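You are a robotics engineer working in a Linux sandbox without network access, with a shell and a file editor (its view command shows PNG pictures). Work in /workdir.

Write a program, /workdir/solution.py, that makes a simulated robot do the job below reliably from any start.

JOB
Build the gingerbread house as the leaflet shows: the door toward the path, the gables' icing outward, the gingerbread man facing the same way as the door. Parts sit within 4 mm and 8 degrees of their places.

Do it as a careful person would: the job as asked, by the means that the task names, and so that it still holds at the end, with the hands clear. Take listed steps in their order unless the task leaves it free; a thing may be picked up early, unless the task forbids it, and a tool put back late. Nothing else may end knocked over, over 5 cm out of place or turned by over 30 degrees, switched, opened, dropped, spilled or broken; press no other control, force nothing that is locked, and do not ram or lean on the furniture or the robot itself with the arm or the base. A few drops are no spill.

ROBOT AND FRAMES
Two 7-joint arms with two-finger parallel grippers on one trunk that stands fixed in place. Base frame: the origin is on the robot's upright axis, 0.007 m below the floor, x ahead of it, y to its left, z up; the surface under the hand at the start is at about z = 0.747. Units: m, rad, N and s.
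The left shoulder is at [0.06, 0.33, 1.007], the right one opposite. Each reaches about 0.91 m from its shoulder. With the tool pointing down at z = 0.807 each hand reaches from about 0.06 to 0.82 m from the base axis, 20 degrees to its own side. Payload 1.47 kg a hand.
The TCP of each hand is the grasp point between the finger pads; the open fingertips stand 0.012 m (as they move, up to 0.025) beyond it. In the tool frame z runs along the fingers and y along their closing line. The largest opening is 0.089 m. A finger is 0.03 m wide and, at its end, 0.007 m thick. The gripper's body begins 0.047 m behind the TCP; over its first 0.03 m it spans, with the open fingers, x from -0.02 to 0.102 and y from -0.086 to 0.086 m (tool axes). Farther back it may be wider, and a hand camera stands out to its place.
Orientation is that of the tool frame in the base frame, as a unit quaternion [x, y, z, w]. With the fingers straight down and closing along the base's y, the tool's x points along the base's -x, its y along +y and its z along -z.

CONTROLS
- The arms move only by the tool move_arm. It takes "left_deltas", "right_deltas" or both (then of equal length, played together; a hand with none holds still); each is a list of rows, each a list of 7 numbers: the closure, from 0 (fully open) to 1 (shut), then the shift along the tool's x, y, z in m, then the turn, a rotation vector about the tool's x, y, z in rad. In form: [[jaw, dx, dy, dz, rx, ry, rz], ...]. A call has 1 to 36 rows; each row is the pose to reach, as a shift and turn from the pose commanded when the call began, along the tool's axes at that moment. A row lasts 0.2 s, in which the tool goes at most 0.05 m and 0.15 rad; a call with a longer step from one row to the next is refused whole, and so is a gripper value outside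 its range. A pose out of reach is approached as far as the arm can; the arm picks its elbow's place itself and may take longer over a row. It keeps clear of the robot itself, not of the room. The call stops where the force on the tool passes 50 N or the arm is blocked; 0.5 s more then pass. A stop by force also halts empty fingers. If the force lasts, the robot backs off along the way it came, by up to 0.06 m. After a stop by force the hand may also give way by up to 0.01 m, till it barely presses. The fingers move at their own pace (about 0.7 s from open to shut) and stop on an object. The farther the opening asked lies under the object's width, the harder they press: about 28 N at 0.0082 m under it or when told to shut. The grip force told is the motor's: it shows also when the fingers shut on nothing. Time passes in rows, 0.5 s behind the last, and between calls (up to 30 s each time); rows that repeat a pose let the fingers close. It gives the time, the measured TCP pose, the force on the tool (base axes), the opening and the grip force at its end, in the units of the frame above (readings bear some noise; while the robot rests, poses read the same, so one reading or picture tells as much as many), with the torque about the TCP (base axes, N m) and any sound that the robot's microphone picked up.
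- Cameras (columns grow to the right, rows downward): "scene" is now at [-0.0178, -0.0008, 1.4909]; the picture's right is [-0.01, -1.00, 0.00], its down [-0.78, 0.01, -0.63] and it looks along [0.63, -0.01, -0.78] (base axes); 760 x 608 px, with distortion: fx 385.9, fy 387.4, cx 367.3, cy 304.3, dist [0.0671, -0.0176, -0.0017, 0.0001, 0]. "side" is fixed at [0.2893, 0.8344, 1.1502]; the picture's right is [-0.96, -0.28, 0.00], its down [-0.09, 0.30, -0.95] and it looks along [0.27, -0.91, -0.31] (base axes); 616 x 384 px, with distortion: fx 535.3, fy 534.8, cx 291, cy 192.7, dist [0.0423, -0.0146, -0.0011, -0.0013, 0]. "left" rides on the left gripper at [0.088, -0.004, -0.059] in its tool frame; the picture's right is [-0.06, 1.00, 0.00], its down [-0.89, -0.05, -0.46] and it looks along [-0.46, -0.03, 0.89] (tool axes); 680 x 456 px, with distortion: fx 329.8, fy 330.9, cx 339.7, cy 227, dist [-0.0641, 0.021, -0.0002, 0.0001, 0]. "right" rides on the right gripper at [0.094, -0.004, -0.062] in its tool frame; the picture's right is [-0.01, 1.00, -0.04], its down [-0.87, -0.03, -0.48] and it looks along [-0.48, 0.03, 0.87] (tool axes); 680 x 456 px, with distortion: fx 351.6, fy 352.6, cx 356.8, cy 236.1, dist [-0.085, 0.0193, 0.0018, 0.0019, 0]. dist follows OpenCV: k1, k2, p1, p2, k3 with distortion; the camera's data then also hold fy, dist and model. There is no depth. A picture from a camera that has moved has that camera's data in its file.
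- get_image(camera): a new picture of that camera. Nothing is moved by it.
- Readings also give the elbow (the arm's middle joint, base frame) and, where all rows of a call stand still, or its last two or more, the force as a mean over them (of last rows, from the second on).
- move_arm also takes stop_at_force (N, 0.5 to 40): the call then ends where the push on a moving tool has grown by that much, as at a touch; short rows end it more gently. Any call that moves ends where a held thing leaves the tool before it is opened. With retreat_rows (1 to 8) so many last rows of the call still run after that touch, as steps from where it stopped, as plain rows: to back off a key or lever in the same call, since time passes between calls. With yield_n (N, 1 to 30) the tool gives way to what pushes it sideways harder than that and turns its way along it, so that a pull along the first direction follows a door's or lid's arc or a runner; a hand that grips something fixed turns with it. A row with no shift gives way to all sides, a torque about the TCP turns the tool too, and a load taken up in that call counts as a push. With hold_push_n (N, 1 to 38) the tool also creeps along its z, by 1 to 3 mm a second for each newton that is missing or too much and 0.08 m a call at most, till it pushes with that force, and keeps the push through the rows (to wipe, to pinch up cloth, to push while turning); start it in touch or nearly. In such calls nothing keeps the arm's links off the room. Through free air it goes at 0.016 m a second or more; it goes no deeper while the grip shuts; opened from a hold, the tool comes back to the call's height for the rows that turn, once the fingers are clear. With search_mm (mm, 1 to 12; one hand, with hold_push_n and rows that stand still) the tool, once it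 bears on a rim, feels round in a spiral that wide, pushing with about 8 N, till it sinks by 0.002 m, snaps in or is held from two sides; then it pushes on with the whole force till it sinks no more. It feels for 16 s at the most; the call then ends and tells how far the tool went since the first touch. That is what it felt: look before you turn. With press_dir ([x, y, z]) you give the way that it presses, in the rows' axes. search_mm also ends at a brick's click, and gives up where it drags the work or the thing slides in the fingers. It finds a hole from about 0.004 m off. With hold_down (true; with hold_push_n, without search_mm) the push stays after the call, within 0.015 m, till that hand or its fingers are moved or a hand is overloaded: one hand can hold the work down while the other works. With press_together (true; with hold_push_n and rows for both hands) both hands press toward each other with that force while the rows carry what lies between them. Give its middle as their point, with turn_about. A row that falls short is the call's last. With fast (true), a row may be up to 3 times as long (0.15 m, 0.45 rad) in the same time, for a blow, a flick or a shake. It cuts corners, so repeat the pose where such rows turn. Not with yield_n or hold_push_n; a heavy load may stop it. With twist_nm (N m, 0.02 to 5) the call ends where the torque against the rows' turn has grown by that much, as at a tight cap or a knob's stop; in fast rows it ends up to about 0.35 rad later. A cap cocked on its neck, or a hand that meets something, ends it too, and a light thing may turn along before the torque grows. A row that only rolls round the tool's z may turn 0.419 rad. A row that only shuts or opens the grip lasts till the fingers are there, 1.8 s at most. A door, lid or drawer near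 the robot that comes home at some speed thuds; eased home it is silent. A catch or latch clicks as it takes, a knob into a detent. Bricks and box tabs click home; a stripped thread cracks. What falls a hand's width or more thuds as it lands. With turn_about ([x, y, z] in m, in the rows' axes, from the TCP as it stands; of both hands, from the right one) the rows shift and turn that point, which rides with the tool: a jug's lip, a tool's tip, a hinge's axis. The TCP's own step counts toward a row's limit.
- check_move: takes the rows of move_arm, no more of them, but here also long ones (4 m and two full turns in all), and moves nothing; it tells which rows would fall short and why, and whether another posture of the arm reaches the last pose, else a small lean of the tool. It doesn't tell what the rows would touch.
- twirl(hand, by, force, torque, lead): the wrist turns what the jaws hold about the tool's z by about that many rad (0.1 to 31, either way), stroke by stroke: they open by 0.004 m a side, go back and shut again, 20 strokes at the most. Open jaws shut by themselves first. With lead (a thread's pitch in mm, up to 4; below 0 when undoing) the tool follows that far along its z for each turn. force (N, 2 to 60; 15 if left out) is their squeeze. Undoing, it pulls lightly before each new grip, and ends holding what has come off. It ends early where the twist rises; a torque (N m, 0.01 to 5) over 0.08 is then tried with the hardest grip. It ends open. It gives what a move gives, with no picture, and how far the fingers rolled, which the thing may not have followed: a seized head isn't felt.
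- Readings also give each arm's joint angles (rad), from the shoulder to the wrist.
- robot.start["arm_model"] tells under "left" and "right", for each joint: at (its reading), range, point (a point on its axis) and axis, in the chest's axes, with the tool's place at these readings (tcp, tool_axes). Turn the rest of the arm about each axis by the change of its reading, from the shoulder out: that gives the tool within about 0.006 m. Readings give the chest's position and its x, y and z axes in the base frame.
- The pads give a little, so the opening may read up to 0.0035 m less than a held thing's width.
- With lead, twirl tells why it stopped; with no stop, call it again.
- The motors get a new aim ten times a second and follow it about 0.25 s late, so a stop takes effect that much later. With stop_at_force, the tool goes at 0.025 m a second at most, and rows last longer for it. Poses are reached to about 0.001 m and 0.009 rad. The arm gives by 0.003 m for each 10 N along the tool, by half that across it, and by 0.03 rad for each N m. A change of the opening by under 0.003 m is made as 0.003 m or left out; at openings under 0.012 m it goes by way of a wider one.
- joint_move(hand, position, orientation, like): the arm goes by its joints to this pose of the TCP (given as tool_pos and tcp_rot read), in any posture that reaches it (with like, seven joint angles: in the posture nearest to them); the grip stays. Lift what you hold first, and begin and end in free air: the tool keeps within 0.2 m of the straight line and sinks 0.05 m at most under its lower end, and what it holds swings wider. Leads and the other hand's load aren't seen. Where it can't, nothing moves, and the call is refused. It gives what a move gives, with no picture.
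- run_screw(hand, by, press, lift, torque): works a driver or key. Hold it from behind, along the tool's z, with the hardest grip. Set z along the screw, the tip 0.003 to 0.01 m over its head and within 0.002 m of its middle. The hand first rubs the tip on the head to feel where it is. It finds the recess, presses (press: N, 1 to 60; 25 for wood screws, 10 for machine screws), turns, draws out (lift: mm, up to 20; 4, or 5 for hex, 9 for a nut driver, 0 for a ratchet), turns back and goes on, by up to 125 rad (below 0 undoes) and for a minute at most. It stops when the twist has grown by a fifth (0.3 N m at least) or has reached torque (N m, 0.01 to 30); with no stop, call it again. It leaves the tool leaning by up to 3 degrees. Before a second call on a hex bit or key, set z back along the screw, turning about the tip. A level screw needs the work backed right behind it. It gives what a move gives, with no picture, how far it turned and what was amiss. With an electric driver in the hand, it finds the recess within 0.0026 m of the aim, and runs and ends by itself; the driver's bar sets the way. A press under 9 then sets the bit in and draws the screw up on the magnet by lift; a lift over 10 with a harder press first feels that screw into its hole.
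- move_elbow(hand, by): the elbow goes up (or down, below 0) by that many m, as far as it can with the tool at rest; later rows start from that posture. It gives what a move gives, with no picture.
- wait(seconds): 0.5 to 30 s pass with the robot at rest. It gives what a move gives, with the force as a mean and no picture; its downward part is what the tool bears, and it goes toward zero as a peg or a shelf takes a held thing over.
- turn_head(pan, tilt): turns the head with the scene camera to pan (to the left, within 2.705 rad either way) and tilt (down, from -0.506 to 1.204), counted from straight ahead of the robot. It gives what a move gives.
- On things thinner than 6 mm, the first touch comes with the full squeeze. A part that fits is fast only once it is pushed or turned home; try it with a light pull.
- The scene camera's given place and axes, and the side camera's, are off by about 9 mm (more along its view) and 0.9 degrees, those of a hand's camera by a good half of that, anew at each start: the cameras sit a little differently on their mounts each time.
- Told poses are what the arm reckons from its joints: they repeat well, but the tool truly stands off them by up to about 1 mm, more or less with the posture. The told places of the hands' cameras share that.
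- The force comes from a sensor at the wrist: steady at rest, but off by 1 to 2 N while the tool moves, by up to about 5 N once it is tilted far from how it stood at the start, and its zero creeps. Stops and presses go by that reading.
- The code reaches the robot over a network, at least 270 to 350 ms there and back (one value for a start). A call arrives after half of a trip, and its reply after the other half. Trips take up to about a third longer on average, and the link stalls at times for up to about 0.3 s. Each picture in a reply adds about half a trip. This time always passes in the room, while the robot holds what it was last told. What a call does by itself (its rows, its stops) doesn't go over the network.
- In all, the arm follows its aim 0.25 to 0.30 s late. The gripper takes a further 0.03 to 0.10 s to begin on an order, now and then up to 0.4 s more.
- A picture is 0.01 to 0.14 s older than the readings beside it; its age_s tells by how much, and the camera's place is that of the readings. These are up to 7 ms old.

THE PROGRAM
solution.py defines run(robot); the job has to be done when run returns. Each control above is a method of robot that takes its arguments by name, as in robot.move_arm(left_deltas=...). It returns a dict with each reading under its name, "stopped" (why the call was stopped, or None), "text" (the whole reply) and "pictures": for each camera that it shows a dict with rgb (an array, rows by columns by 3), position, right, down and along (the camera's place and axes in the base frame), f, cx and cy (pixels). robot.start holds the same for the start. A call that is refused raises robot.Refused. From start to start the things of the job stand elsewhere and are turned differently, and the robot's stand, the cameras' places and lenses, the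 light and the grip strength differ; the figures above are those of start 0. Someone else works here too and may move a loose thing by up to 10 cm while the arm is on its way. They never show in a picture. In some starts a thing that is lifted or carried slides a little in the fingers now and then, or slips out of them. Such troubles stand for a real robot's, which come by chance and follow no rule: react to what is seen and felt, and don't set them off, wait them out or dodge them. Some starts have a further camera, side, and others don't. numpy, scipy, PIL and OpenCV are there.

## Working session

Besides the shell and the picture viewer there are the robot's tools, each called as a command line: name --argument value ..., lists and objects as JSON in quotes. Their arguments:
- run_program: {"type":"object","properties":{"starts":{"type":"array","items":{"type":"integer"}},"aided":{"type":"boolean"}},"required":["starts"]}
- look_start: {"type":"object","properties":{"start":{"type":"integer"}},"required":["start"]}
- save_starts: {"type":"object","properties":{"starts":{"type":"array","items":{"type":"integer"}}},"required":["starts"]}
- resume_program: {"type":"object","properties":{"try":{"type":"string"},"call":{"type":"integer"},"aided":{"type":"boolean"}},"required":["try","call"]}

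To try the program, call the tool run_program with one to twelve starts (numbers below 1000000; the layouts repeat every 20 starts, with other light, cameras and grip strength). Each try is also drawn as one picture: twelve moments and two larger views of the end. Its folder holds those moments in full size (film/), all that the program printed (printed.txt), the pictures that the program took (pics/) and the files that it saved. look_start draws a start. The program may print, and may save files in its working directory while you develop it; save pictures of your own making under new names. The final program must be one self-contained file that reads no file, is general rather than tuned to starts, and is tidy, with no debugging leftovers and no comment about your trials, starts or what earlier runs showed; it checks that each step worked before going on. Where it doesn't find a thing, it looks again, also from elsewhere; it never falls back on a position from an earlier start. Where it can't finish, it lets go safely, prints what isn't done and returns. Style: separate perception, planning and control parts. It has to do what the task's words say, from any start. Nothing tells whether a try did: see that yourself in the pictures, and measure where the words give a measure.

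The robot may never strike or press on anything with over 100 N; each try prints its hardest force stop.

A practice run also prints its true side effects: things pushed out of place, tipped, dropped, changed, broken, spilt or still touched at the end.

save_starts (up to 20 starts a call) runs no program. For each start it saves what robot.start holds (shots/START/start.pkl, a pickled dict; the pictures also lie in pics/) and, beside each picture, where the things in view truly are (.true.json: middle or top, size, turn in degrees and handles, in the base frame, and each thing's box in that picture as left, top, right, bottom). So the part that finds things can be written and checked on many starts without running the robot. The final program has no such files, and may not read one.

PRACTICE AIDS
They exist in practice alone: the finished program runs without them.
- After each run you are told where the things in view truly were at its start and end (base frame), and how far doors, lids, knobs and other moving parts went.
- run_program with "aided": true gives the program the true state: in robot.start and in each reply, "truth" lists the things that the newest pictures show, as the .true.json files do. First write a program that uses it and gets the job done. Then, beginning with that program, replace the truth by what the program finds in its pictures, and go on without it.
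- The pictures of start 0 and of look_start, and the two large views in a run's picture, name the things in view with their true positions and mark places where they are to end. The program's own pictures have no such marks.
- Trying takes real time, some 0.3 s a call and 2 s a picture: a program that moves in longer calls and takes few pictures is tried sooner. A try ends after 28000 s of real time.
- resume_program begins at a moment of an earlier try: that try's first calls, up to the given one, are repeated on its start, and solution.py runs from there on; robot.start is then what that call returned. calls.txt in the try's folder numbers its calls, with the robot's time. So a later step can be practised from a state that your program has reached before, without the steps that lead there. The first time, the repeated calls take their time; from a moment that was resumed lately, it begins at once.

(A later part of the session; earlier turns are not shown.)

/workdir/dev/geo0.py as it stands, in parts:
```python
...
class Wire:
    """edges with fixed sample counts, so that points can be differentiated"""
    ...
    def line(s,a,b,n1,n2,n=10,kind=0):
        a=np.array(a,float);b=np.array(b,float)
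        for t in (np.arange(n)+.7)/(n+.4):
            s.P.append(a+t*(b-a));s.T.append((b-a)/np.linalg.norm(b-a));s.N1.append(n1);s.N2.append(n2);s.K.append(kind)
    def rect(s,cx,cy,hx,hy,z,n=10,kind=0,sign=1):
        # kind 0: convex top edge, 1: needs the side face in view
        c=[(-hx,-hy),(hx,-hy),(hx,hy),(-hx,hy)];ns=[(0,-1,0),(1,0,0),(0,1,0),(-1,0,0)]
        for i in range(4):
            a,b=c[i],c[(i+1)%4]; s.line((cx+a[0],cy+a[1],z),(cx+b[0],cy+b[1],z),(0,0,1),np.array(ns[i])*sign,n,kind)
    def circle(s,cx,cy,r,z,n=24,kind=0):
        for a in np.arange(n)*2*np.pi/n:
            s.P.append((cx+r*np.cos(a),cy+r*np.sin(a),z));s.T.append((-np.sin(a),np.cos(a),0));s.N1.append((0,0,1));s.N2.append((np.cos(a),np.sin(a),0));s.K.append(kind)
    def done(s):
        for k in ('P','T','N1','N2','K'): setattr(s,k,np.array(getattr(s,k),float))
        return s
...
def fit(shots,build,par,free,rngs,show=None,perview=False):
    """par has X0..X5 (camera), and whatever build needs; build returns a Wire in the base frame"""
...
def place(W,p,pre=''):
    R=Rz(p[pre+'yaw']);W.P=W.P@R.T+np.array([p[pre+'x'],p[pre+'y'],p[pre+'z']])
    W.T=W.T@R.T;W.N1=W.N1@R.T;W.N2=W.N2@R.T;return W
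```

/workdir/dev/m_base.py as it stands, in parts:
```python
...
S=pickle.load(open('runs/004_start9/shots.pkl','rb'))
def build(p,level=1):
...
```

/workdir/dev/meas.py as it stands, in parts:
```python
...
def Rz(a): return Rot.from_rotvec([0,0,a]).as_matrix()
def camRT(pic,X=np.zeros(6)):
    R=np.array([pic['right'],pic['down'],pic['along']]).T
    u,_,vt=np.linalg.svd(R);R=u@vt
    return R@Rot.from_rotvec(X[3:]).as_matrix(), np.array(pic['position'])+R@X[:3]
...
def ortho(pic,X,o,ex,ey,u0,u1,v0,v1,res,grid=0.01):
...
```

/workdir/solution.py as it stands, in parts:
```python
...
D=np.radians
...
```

View /workdir/pics/a.png

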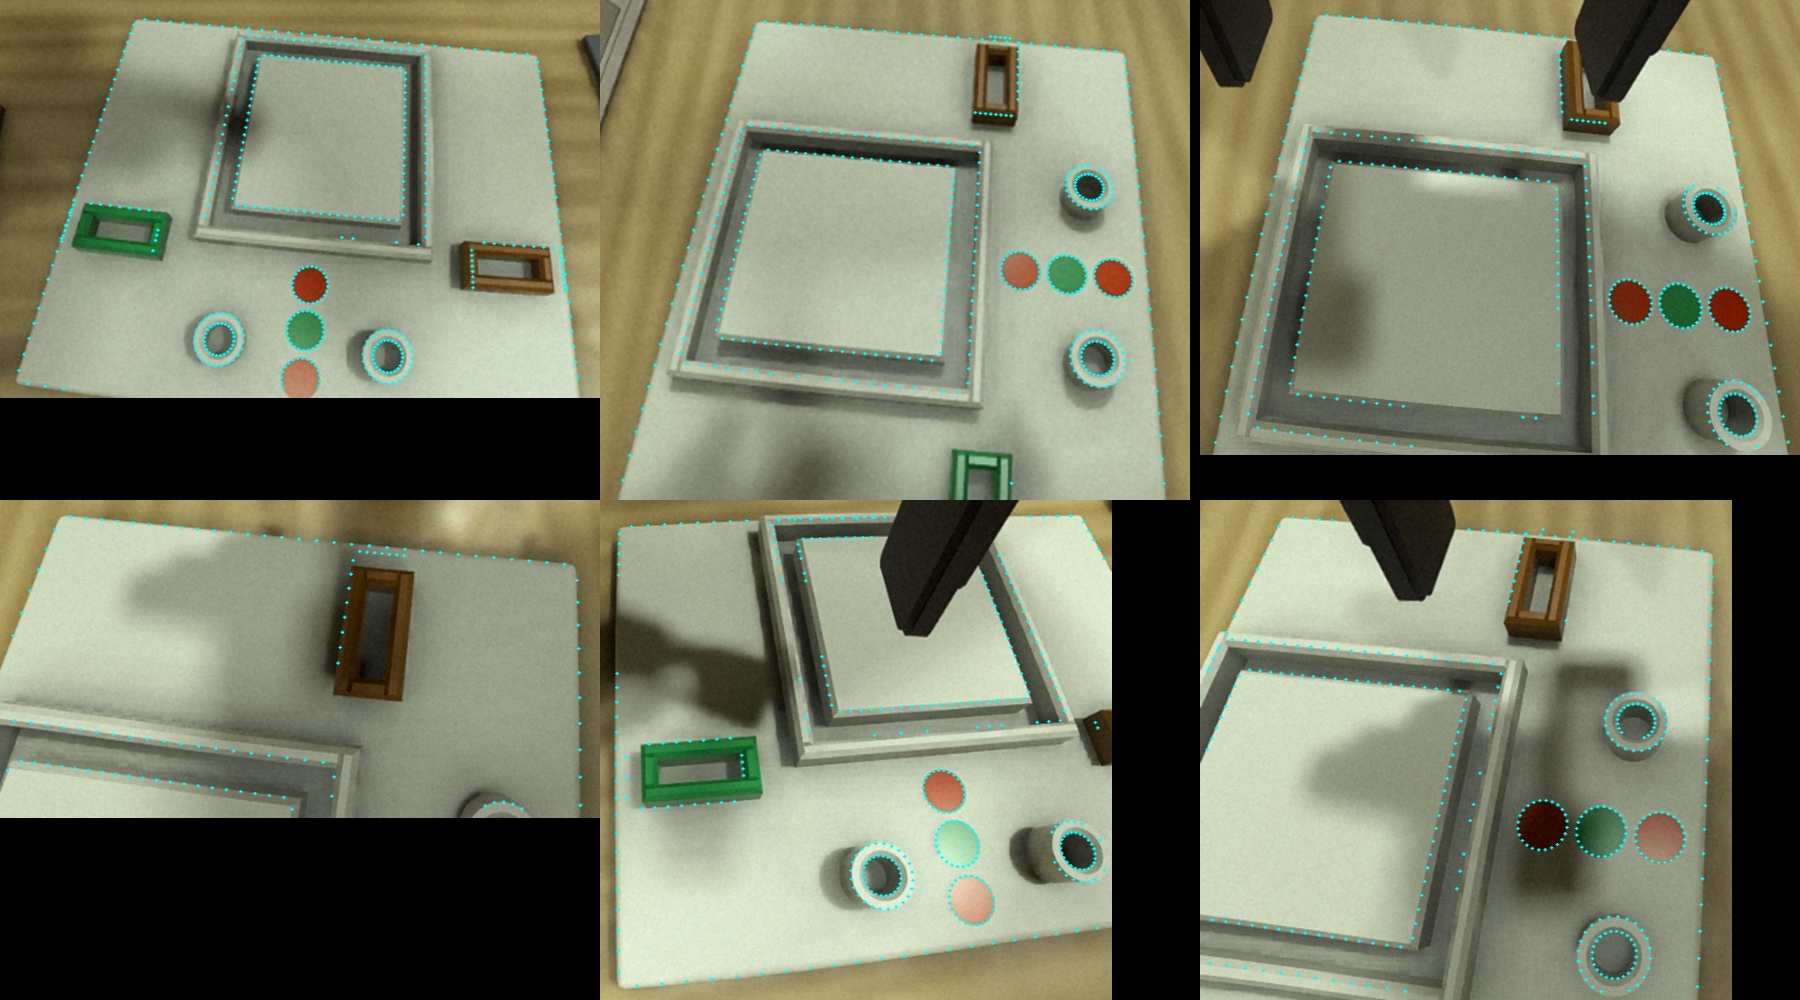

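```bash
cd /workdir; cat > dev/m2.py <<'E'
from geo0 import *
import io,contextlib
exec(open('dev/m_base.py').read().split("p=dict(")[0])
p=pickle.load(open('dev/pbase.pkl','rb'))
p.update(tx=.092,mx=.092,sy=-.030,sz=.011)
XS=['X%d'%i for i in range(6)];PO=['x','y','z','yaw']
p=fit(S[:20],build,p,['tx','mx','sy','thx','mhx','shy','sz'],[6,4,3,3,2,2])
pickle.dump(p,open('dev/pbase2.pkl','wb'))
X=np.array([p[k] for k in XS]);Rb=Rz(p['yaw']);ob=np.array([p['x'],p['y'],p['z']])
ims=[]
for i,(u,v) in ((14,(.092,-.03)),(17,(-.092,-.03)),(14,(.05,-.02)),(12,(.0,-.02))):
  for z in (0,.011):
    ims.append(ortho(S[i]['pic'],X,ob+[0,0,z],Rb[:,0],Rb[:,1],u-.03,u+.03,v-.02,v+.02,0.0001,0.005)[:400,:600])
    R,t=camRT(S[i]['pic'],X);print(i,(Rb.T@(t-ob)).round(3))
cv2.imwrite('pics/a.png',np.vstack([np.hstack(ims[k:k+2]) for k in range(0,8,2)]))
# left camera on the base
pl=dict(p);pl.update({k:0 for k in XS})
Ls=[S[i] for i in (30,31,35,37,38,39,40,44)]
pl=fit(Ls,lambda p:build(p,0),pl,XS,[15,10,8,5,3,2],perview=True)
pl=fit(Ls,lambda p:build(p,0),pl,XS+PO,[3,2],perview=True)
pickle.dump(pl,open('dev/pleft.pkl','wb'))
E
python3 dev/m2.py | sed 's/np.float64//g'
```

```text
n 7638 med 0.31 {'tx': (92.06), 'mx': (91.95), 'sy': (-29.95), 'thx': (20.79), 'mhx': (20.81), 'shy': (10.6), 'sz': (10.02)}
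14 [ 0.072 -0.042  0.15 ]
14 [ 0.072 -0.042  0.15 ]
17 [-0.091 -0.072  0.152]
17 [-0.091 -0.072  0.152]
14 [ 0.072 -0.042  0.15 ]
14 [ 0.072 -0.042  0.15 ]
12 [-0.023  0.036  0.152]
12 [-0.023  0.036  0.152]
n 942 med 0.348 {'X0': (-2.22), 'X1': (0.44), 'X2': (-3.25), 'X3': (-0.42), 'X4': (-1.3), 'X5': (5.69)}
0.36 0.49 0.28 0.33 0.37 0.35 0.32 0.42 
n 946 med 0.303 {'X0': (-2.49), 'X1': (0.25), 'X2': (-2.74), 'X3': (-0.57), 'X4': (-0.87), 'X5': (5.87), 'x': (516.52), 'y': (-11.8), 'z': (741.13), 'yaw': (-1635.15)}
0.32 0.37 0.25 0.16 0.33 0.34 0.25 0.41 
```

View /workdir/pics/a.png

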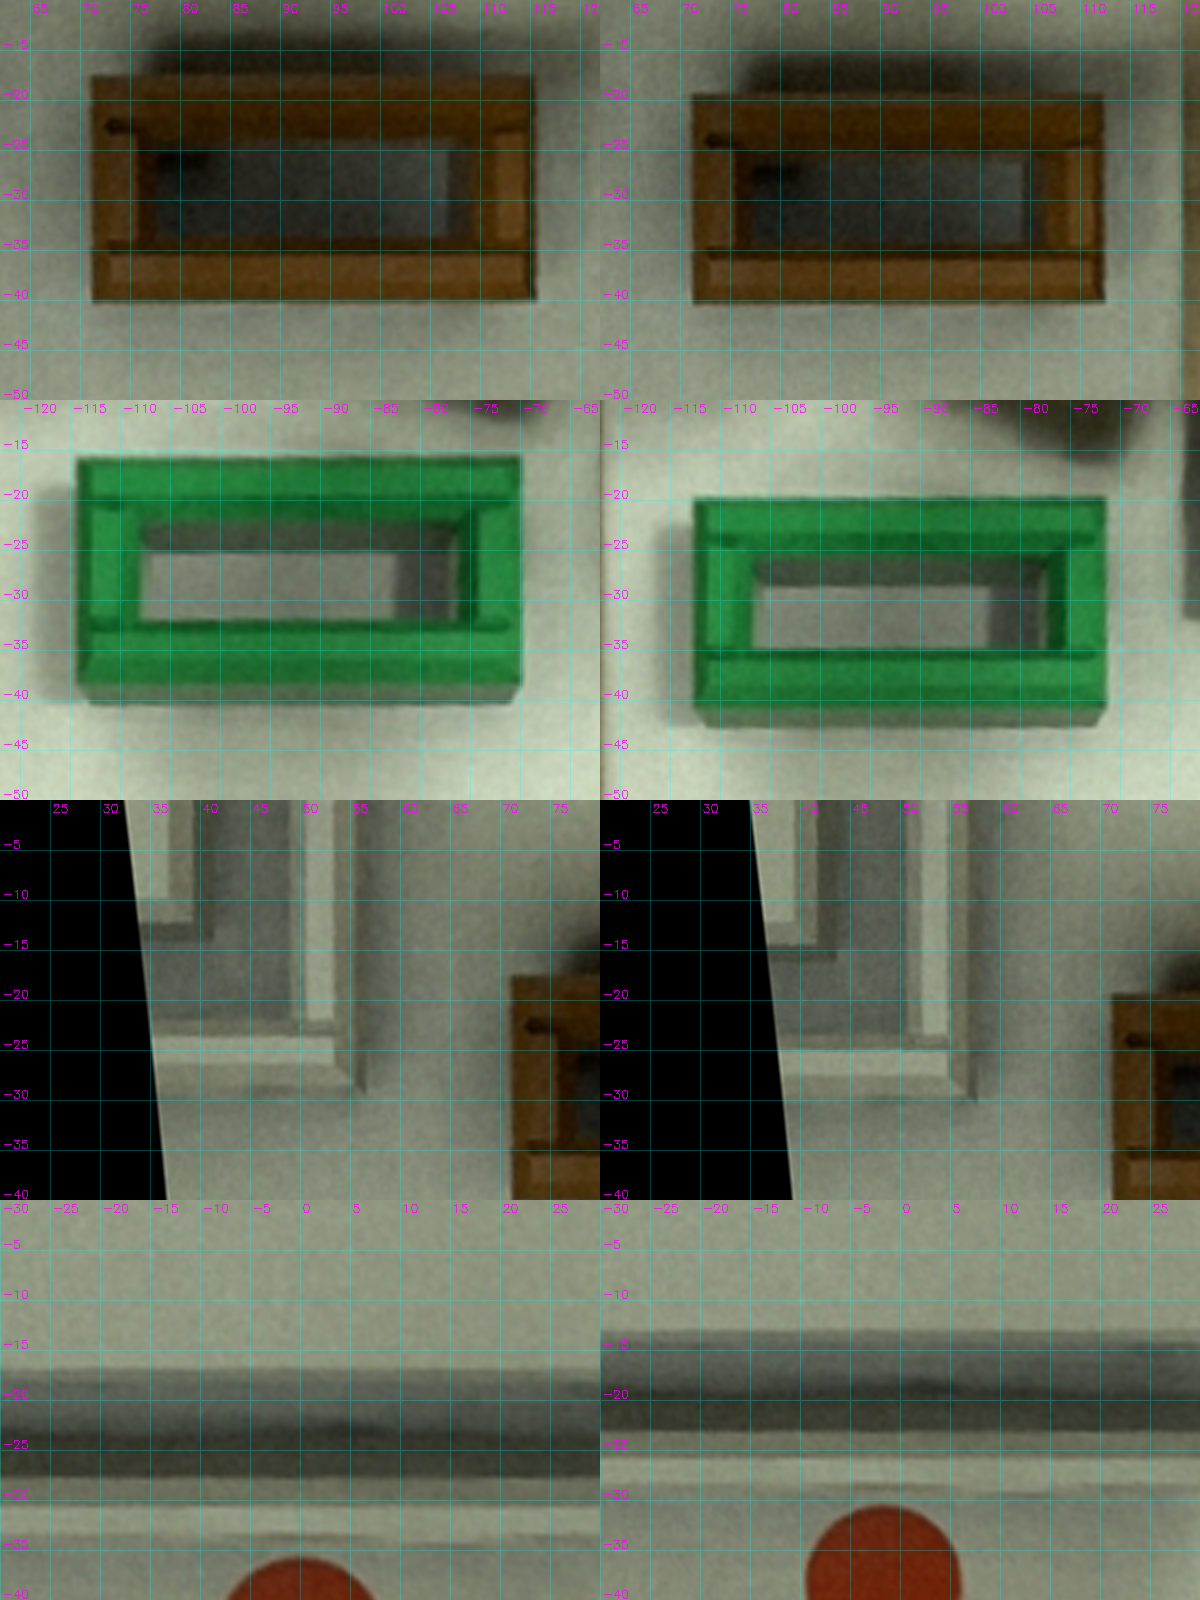

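```bash
cd /workdir; cat > dev/m3.py <<'E'
from geo0 import *
S=pickle.load(open('runs/004_start9/shots.pkl','rb'))
XS=['X%d'%i for i in range(6)]
pl=pickle.load(open('dev/pleft.pkl','rb'));X=np.array([pl[k] for k in XS])
pr=pickle.load(open('dev/pbase2.pkl','rb'));XR=np.array([pr[k] for k in XS])
def face(i,x,y,yaw,off,hw,h,res,X=X):
    R=Rz(np.radians(yaw));im=ortho(S[i]['pic'],X,np.array([x,y,.740])+off*R[:,1],R[:,0],[0,0,1],-hw,hw,-0.005,h,res)
    o=np.zeros((620,900,3),np.uint8);o[:im.shape[0],:im.shape[1]]=im[:620,:900];return np.clip(o*1.5,0,255).astype(np.uint8)
ims=[face(31,.467,.232,99,.004,.08,.11,.00019),face(36,.507,.231,90,-.004,.08,.11,.00019),
 face(43,.297,.248,-81,-.004,.04,.08,.00014),face(43,.31,.165,100,.004,.04,.08,.00014),face(43,.356,.215,99,.004,.06,.08,.00014),face(25,.384,-.346,111,-.0135,.03,.05,.0001,XR)]
cv2.imwrite('pics/a.png',np.vstack([np.hstack(ims[k:k+2]) for k in range(0,6,2)]))
E
python3 dev/m3.py
```

```text
(no output)
```

View /workdir/pics/a.png

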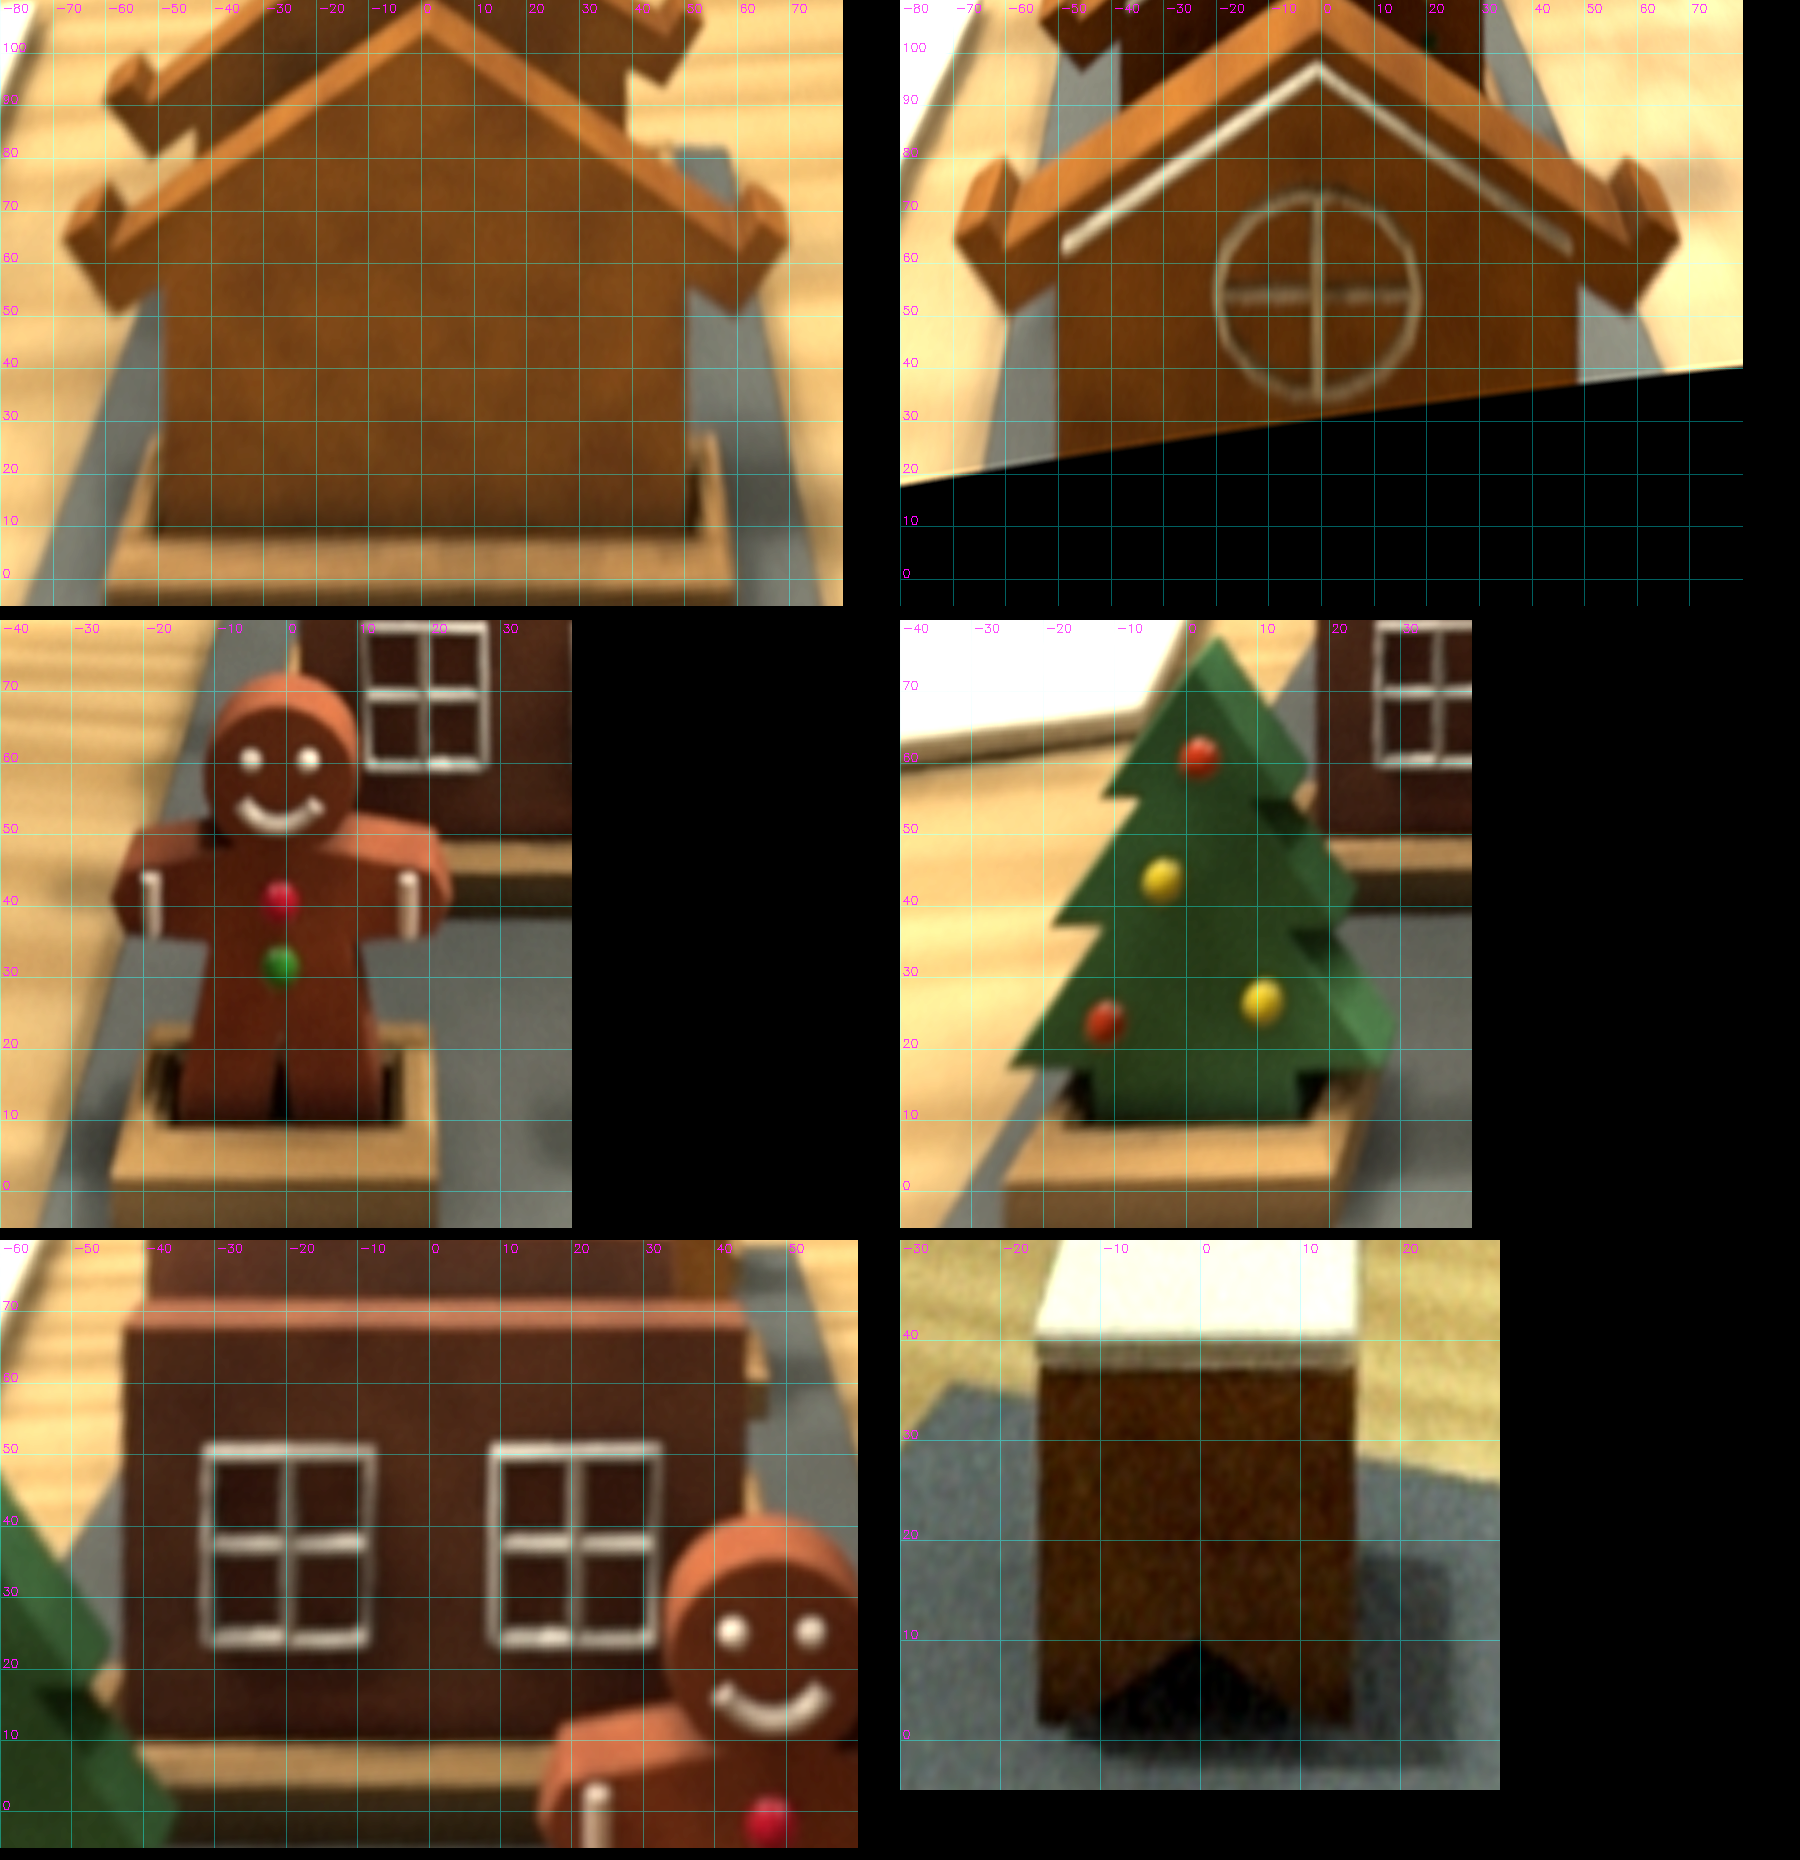

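```bash
cd /workdir; cat > dev/m4.py <<'E'
from geo0 import *
S=pickle.load(open('runs/004_start9/shots.pkl','rb'))
XS=['X%d'%i for i in range(6)];PO=['x','y','z','yaw']
pl=pickle.load(open('dev/pleft.pkl','rb'));pr=pickle.load(open('dev/pbase2.pkl','rb'))
def cyl(W,r,z0,z1,n=4):
    da=2*np.pi/48
    for a in np.arange(48)*da:
        W.line((r*np.cos(a),r*np.sin(a),z0),(r*np.cos(a),r*np.sin(a),z1),(np.cos(a-da/2),np.sin(a-da/2),0),(np.cos(a+da/2),np.sin(a+da/2),0),n,2)
def roof(p):
    W=Wire();W.rect(0,0,p['hx'],p['hy'],p['t'],20);W.rect(0,0,p['hx'],p['hy'],0,20,1)
    V=Wire();cyl(V,p['r'],p['t']+.002,p['t']+.012);V.circle(0,0,p['r'],p['t'],24,1);V.circle(0,0,p['rt'],p['h'],24,3);V.done()
    W.done()
    V.P[:,0]+=p['gx'];V.P[:,1]+=p['gy']
    for k in ('P','T','N1','N2','K'): setattr(W,k,np.concatenate([getattr(W,k),getattr(V,k)]))
    return place(W,p)
p={k:pr[k] for k in XS};p.update(x=.417,y=-.262,z=.740,yaw=np.radians(87),hx=.0355,hy=.062,t=.007,r=.009,rt=.006,h=.027,gx=0,gy=0)
p=fit(S[20:30],roof,p,PO,[5,4,3]);p=fit(S[20:30],roof,p,[k for k in p if k not in XS],[4,3,3,2,2],show=[0,1,3,5,7,8])
import shutil;shutil.copy('pics/a.png','pics/b.png')
def extr(W,poly,ht,n=6):
    poly=np.array(poly)
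    for a,b in zip(poly,np.roll(poly,-1,0)):
        d=b-a;nn=np.array([d[1],0,-d[0]])/np.linalg.norm(d)
        if max(a[1],b[1])<0.001: continue
        for s in (-1,1): W.line((a[0],s*ht,a[1]),(b[0],s*ht,b[1]),(0,s,0),nn,n if abs(a[0])<.055 or abs(b[0])<.055 else 3,0)
def gable(p):
    h=[(p['w'],0.012),(p['w'],p['z1']),(p['x2'],p['z2']),(p['x3'],p['z3']),(p['x4'],p['z4']),(p['x5'],p['z5'])]
    W=Wire();extr(W,h+[(0,p['H'])]+[(-x,z) for x,z in h[::-1]],p['ht'],10);return place(W.done(),p)
p={k:pl[k] for k in XS};p.update(x=.467,y=.232,z=.740,yaw=np.radians(99),w=.05,z1=.056,x2=.0585,z2=.050,x3=.070,z3=.0645,x4=.065,z4=.0685,x5=.060,z5=.063,H=.105,ht=.004)
G=[S[i] for i in (30,31,32,33,34,35,36,37,38,39,40,42,43,44)]
p=fit(G,gable,p,['x','y','yaw'],[3,2]);p=fit(G,gable,p,[k for k in p if k not in XS+['z']],[2,2,2],show=[0,1,2,3,8,9])
a=cv2.imread('pics/a.png');b=cv2.imread('pics/b.png')
def chim(p):
    W=Wire();W.rect(0,0,p['hx'],p['hy'],p['h'],8,3);W.rect(0,0,p['bx'],p['by'],p['hc'],8,1)
    for sx in (-1,1):
        for sy in (-1,1): W.line((sx*p['bx'],sy*p['by'],.002),(sx*p['bx'],sy*p['by'],.035),(sx,0,0),(0,sy,0),8,2)
        W.line((sx*p['bx'],-p['by'],0),(sx*p['bx'],p['by'],0),(0,0,-1),(sx,0,0),8,1)
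    return place(W.done(),p)
p={k:pr[k] for k in XS};p.update(x=.384,y=-.346,z=.740,yaw=np.radians(111),hx=.0165,hy=.0135,h=.041,hc=.037,bx=.016,by=.013)
p=fit(S[20:30],chim,p,PO,[4,3]);p=fit(S[20:30],chim,p,[k for k in p if k not in XS],[3,2,2])
X=np.array([pr[k] for k in XS])
R,t=camRT(S[27]['pic'],X);o=np.array([.480,-.3465,.740]);d=(o-t)*[1,1,0];d/=np.linalg.norm(d)
st=ortho(S[27]['pic'],X,o-d*.006,np.cross(d,[0,0,1]),[0,0,1],-.015,.015,-.005,.065,.00014,.005)
R,t=camRT(S[28]['pic'],X);o=np.array([.417,-.2625,.740]);d=(o-t)*[1,1,0];d/=np.linalg.norm(d)
gd=ortho(S[28]['pic'],X,o,np.cross(d,[0,0,1]),[0,0,1],-.02,.02,-.005,.04,.00009,.005)
Rr=Rz(np.radians(87));rf=ortho(S[29]['pic'],X,[.417,-.2625,.747],Rr[:,1],-Rr[:,0],-.07,.07,-.04,.04,.00016)
row=np.zeros((500,1800,3),np.uint8);x=0
for im in (st,gd,rf): row[:im.shape[0],x:x+im.shape[1]]=im[:500];x+=im.shape[1]+5
cv2.imwrite('pics/a.png',np.vstack([b[:500],a[:500],row]))
E
python3 dev/m4.py | sed 's/np.float64//g'
```

```text
n 1002 med 0.345 {'x': (416.98), 'y': (-262.84), 'z': (740.27), 'yaw': (1521.53)}
n 999 med 0.212 {'x': (416.99), 'y': (-262.96), 'z': (740.2), 'yaw': (1521.76), 'hx': (35.25), 'hy': (61.77), 't': (7.4), 'r': (9.25), 'rt': (6.07), 'h': (26.54), 'gx': (0.04), 'gy': (0.0)}
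n 1365 med 0.589 {'x': (466.46), 'y': (232.17), 'yaw': (1726.48)}
n 1397 med 0.482 {'x': (466.59), 'y': (232.09), 'yaw': (1725.6), 'w': (50.35), 'z1': (55.78), 'x2': (59.3), 'z2': (49.84), 'x3': (69.74), 'z3': (64.57), 'x4': (64.12), 'z4': (68.11), 'x5': (59.26), 'z5': (62.81), 'H': (104.48), 'ht': (3.76)}
n 503 med 0.575 {'x': (384.06), 'y': (-346.81), 'z': (739.55), 'yaw': (1948.74)}
n 513 med 0.227 {'x': (383.92), 'y': (-346.82), 'z': (740.39), 'yaw': (1930.66), 'hx': (16.14), 'hy': (13.09), 'h': (40.13), 'hc': (36.22), 'bx': (15.68), 'by': (12.76)}
```

View /workdir/pics/a.png

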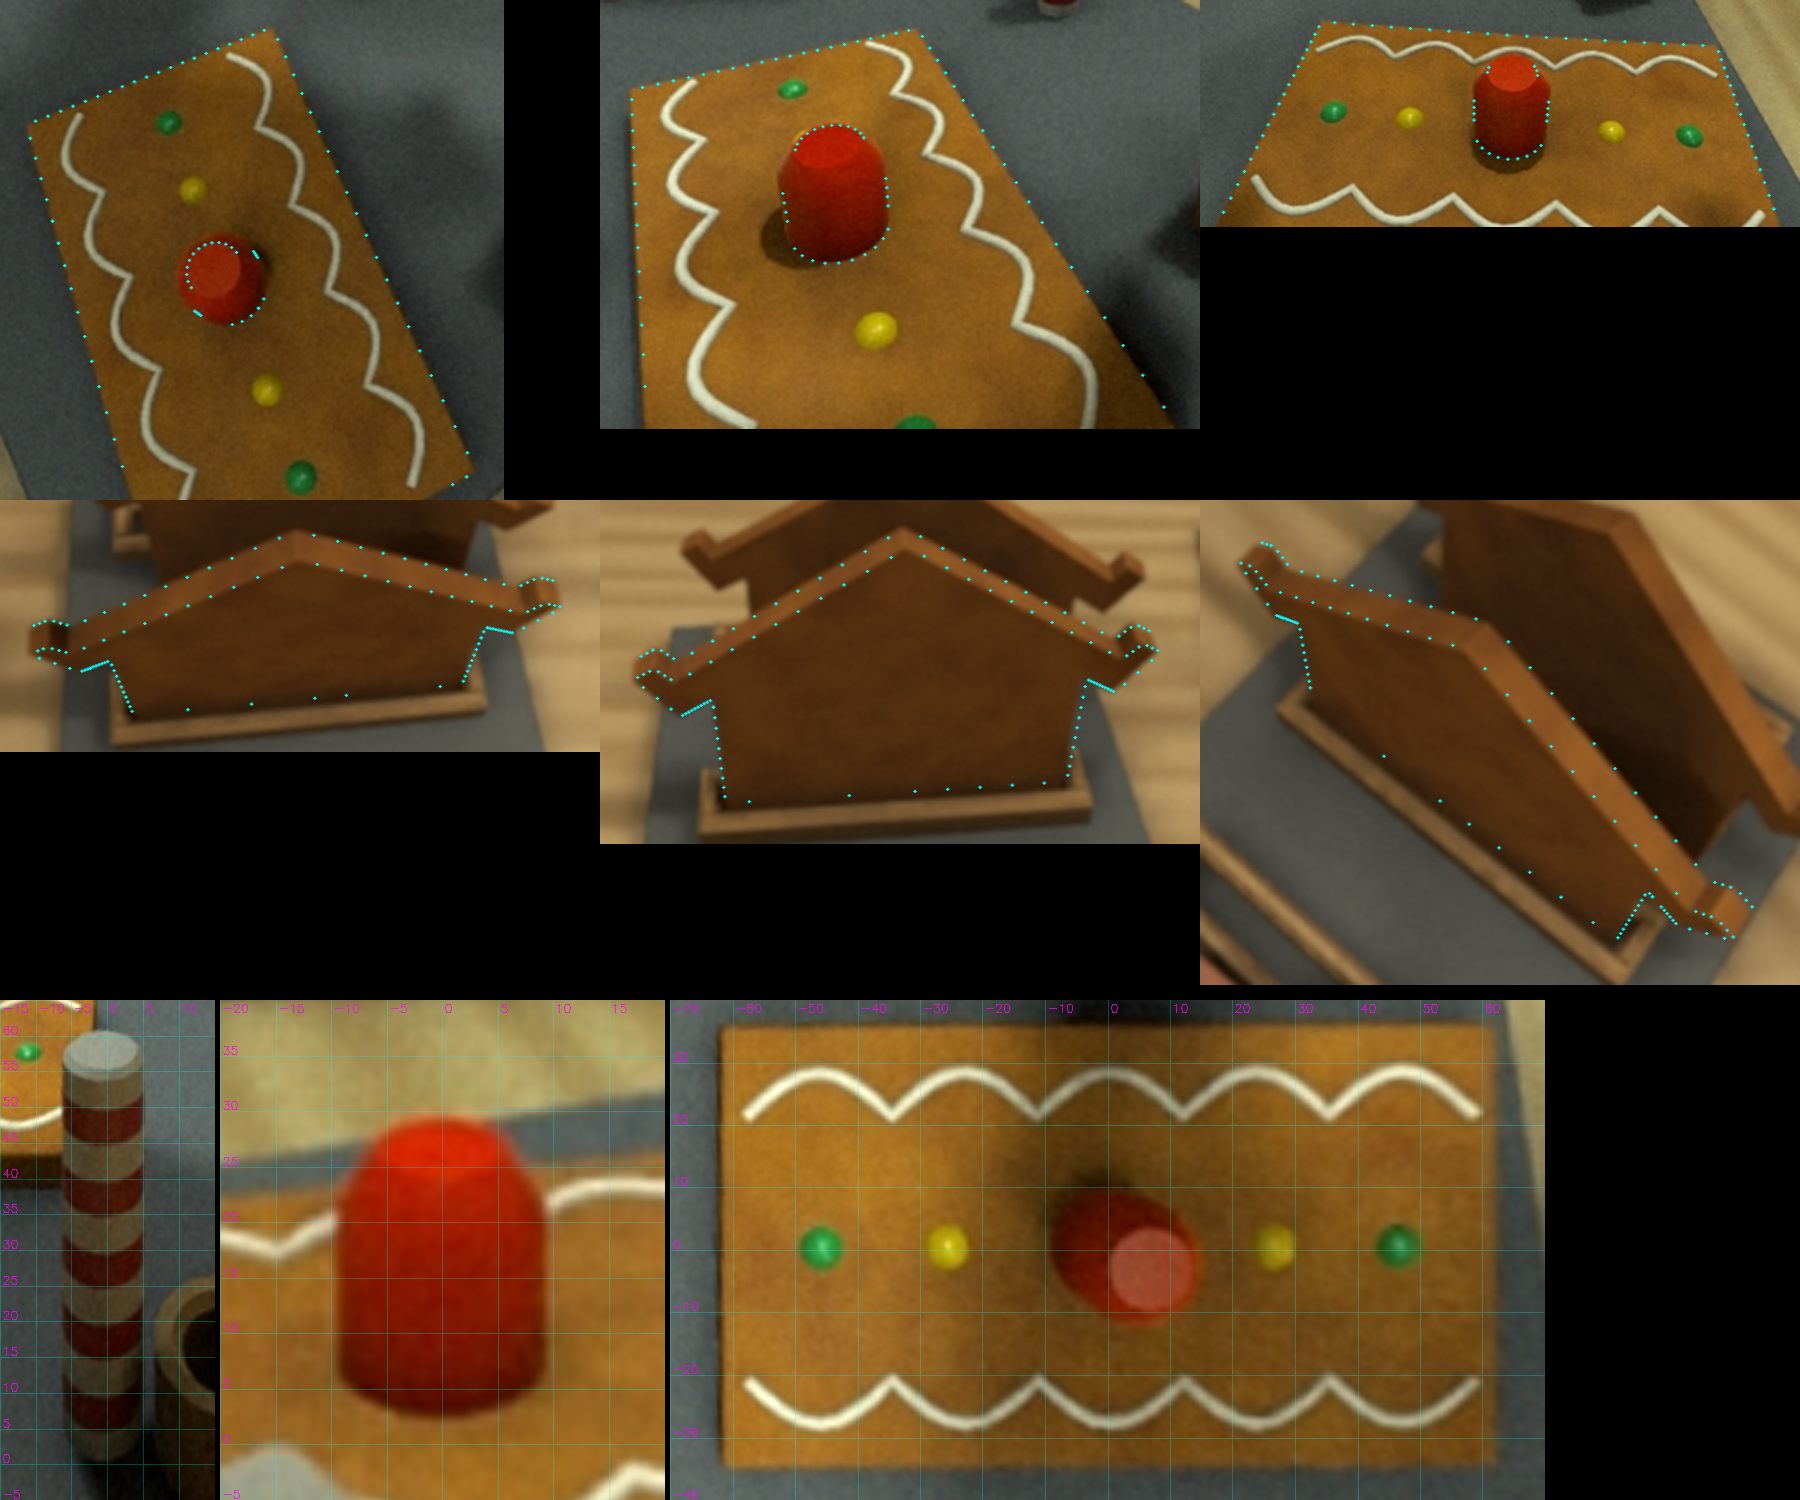

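```bash
cd /workdir; python3 - <<'E'
import pickle
S=pickle.load(open('runs/004_start9/shots.pkl','rb'))
print([(s['rep']['left_width']) for s in S if s['tag']=='grip'])
E
cat > dev/proto.py <<'E'
import numpy as np, cv2, pickle
from scipy.spatial.transform import Rotation as Rot
def Rz(a): return Rot.from_rotvec([0,0,a]).as_matrix()
def Ry(a): return Rot.from_rotvec([0,a,0]).as_matrix()
def Rx(a): return Rot.from_rotvec([a,0,0]).as_matrix()
DOWN=np.diag([-1.,1,-1]); D=np.radians
def unit(v): return np.asarray(v,float)/np.linalg.norm(v)
def pose(R=np.eye(3),p=(0,0,0)):
    T=np.eye(4);T[:3,:3]=R;T[:3,3]=p;return T
inv=np.linalg.inv
def up(T,h): return pose(p=(0,0,h))@T
class Arm:
    def __init__(s,robot,side):
        s.r=robot;s.side=side;s.jaw=0.;s.take(robot.start);s.S=np.array([.06,.33 if side=='left' else -.33,1.007])
    def take(s,rep):
        s.rep=rep
        s.T=pose(Rot.from_quat(rep[s.side+'_tcp_rot']).as_matrix(),rep[s.side+'_tool_pos'])
        s.q=np.array(rep[s.side+'_joint angles']);s.w=rep[s.side+'_width'];s.f=np.array(rep[s.side+'_wrist_force'])
    def frame(s,p,z):
        v=p-0.2468*z-s.S;u=unit(v-(v@z)*z);return u,np.cross(z,u),np.linalg.norm(v-0.076*u)
    def roll(s,T):
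        u,v,_=s.frame(T[:3,3],T[:3,2]);return np.arctan2(T[:3,0]@v,T[:3,0]@u)
    def cost(s,T):
        r=s.frame(T[:3,3],T[:3,2])[2]
        return max(0,r-0.60)*50+max(0,r-.635)*500+max(0,0.22-r)*50+max(0,abs(s.roll(T))-2.5)*5+max(0,abs(s.roll(T))-2.8)*50+(1+T[2,2])*3
    def send(s,Ts,tag='',**kw):
        for k in range(0,len(Ts),36):
            rows=[]
            for T in Ts[k:k+36]:
                d=inv(s.T)@T;rows.append([s.jaw,*map(float,d[:3,3]),*map(float,Rot.from_matrix(d[:3,:3]).as_rotvec())])
            rep=s.r.move_arm(**{s.side+'_deltas':rows},**kw);s.take(rep)
            if rep['stopped']: break
        e=inv(Ts[-1])@s.T
        print(f"t{rep['time']:.0f}",s.side,tag,'err',((s.T-Ts[-1])[:3,3]*1000).round(1),(Rot.from_matrix(e[:3,:3]).as_rotvec()*1000).round(0),'f',s.f,'w',s.w,rep[s.side+'_gripper_force'],'q',s.q.round(1),rep['stopped'] or '',[l for l in rep['text'].split('\n') if 'sound' in l.lower() or 'heard' in l.lower()] or '')
        return rep
    def path(s,A,B,step,turn=0.13):
        r0,r1=s.roll(A),s.roll(B)
        if A is s.T:
            j=s.q[6]*(-1 if s.side=='left' else 1)
            r0+=2*np.pi*round((j-r0)/(2*np.pi))
        n=1
        while True:
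            Ts=[A]
            for t in np.arange(1,n+1)/n:
                p=A[:3,3]*(1-t)+B[:3,3]*t;z=unit(A[:3,2]*(1-t)+B[:3,2]*t);u,v,_=s.frame(p,z);r=r0*(1-t)+r1*t
                x=u*np.cos(r)+v*np.sin(r);Ts.append(pose(np.array([x,np.cross(z,x),z]).T,p))
            if abs(r1-r0)/n<2*turn and all(np.linalg.norm((a-b)[:3,3])<=step and Rot.from_matrix(a[:3,:3].T@b[:3,:3]).magnitude()<=turn for a,b in zip(Ts,Ts[1:])): return Ts[1:]
            n+=1
    def go(s,*Ts,step=0.04,tag='',**kw):
        P=[];A=s.T
        for B in Ts: P+=s.path(A,B,step);A=B
        return s.send(P,tag,**kw)
    def grip(s,w,tag=''):
        s.jaw=float(np.clip(1-w/0.089,0,1));return s.send([s.T]*2,'grip '+tag)
    def transit(s,B,H,tag=''):
        a=s.T.copy();a[2,3]=max(a[2,3],H);b=B.copy();b[2,3]=max(b[2,3],H)
        s.go(a,b,B,tag=tag)
def run(robot):
    A={k:Arm(robot,k) for k in('left','right')}
    known={}
    def truth(cam='scene'):
        return robot.get_image(camera=cam)['truth']
    H={'gingerbread chimney':.041,'roof panel':.027,'house base':.024}
    def Tof(t):
        return pose(Rz(D(t['yaw'])),[*t['centre'][:2],t['foot_top_z'][0]+(.010 if t['name']=='house base' else 0)])
    def park(a): a.transit(pose(Rz(D(60 if a.side=='left' else -60))@DOWN,[.36,.45*np.sign(a.S[1]),1.05]),1.0,'park')
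    for a in A.values(): park(a)
    T0=truth();things={}
    for t in T0: things.setdefault(t['name'],[]).append(t)
    def fresh(t,a):
        c=[u for u in truth(a.side) if u['name']==t['name']]
        c=[u for u in c if np.linalg.norm(np.subtract(u['centre'],t['centre']))<0.12]
        if not c: print('NOT SEEN',t['name']);return t
        u=min(c,key=lambda u:np.linalg.norm(np.subtract(u['centre'],t['centre'])))
        if np.linalg.norm(np.subtract(u['centre'],t['centre']))>0.002: print('MOVED',t,u)
        return u
    base=things['house base'][0]
    c35,s35=np.cos(D(35)),np.sin(D(35))
    def roofT(sg): return pose(Rz(0 if sg>0 else np.pi),[0,.031,0])@pose(Ry(D(35)),[0,0,.105])@pose(p=(.0726-.0355-.0008,0,0))
    steps=[('door gable',0,'left',pose(p=(0,-.018,0)),0),('window gable',0,'left',pose(Rz(np.pi),(0,.080,0)),0),
      ('side wall',0,'left',pose(Rz(np.pi/2),(-.047,.031,0)),1),('side wall',1,'left',pose(Rz(np.pi/2),(.047,.031,0)),1),
      ('roof panel',0,'right',roofT(-1),1),('roof panel',1,'right',roofT(1),1),('gingerbread chimney',0,'right',pose(p=(0,.031,.1036)),1),
      ('gingerbread man',0,'left',pose(p=(.092,-.03,0)),0),('gingerbread tree',0,'left',pose(p=(-.092,-.03,0)),1),
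      ('peppermint stick',0,'right',pose(p=(-.036,-.072,0)),2),('peppermint stick',1,'right',pose(p=(.036,-.072,0)),2)]
    last=None
    for name,k,side,G,sym in steps:
        a=A[side];t=things[name][k]
        print('=====',name)
        if t['tilt']>8: print('skip tilted');continue
        if last and last is not a: park(last)
        last=a
        tip={'door gable':.075,'window gable':.075,'side wall':.045,'roof panel':.0105,'gingerbread chimney':.022,'gingerbread man':.045,'gingerbread tree':.048,'peppermint stick':.033}[name]
        opening={'roof panel':.034,'gingerbread chimney':.046,'peppermint stick':.028}.get(name,.024)
        best=None;B=Tof(base)
        for gy in ((0,180) if name not in('roof panel','peppermint stick') else (0,90,180,270)):
          for tilt in ((0,-15,15,-30,30) if 'gable' in name or 'wall' in name else (0,)):
            g=pose(Rz(D(gy))@Ry(D(tilt))@DOWN,(0,0,tip+.005))@pose(p=(0,0,-.0245+.005))
            for sy in ((0,),(0,180),(0,))[sym]:
                goal=G@pose(Rz(D(sy)));P=B@goal@g
                if name=='peppermint stick':
                    goal=G@pose(Rz(D(-gy)));P=B@goal@g
                if name in('gingerbread man','gingerbread tree') and (inv(B)@P)[0,0]*G[0,3]<0: continue
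                c=a.cost(Tof(t)@g)+a.cost(P)+a.cost(up(P,.06))
                if best is None or c<best[0]: best=(c,g,goal,gy,tilt,sy)
        c,g,goal=best[:3];print('plan',round(c,2),best[3:])
        zs=B[2,3]
        a.jaw=1-opening/.089
        a.transit(up(Tof(t)@g,.06),zs+.22,'to part')
        t=fresh(t,a);P=Tof(t)@g
        a.go(up(P,.05),tag='hover');a.go(up(P,.04),tag='hover')
        a.go(P,step=.015,tag='down')
        a.grip(0)
        ginv=inv(Tof(t))@a.T
        a.go(up(a.T,.03),step=.01,tag='lift')
        def inhand():
            c=[u for u in truth(a.side) if u['name']==name]
            e=(a.T@inv(ginv));cen=(e@[0,0,t['size'][2]/2,1])[:3]
            if c:
                u=min(c,key=lambda u:np.linalg.norm(u['centre']-cen));print('   INHAND',((u['centre']-cen)*1000).round(0),'tilt',u['tilt'],'exp',round(np.degrees(np.arccos(min(1,e[2,2])))),'dyaw',round((u['yaw']-np.degrees(np.arctan2(e[1,0],e[0,0]))+180)%360-180))
            else: print('   INHAND not seen')
        P=B@goal@g
        a.transit(up(P,.05),zs+.27,'carry');inhand()
        if a.w<.004: print('LOST');truth();continue
        base=fresh(base,a);P=Tof(base)@goal@g
        a.go(up(P,.025),step=.015,tag='above');a.go(up(P,.018),tag='above')
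        a.go(up(P,.004),step=.003,tag='in',stop_at_force=6)
        a.go(up(P,-.002),step=.001,tag='seat',stop_at_force=3)
        a.grip(opening,'open')
        a.go(a.T@pose(p=(0,0,-.05)),step=.015,tag='out')
        c=[u for u in truth(a.side) if u['name']==name];cen=(Tof(base)@goal@[0,0,t['size'][2]/2,1])[:3]
        if c:
            u=min(c,key=lambda u:np.linalg.norm(u['centre']-cen));print('   PLACED',(Tof(base)[:3,:3].T@(u['centre']-cen)*1000).round(0),'tilt',u['tilt'],'yaw',u['yaw']-base['yaw'])
    park(last)
E
cp dev/proto.py solution.py
```

```text
[0.0888, 0.0888, 0.0888, 0.0888, 0.036, 0.036, 0.036, 0.036, 0.0079, 0.0079, 0.0079, 0.0079]
```

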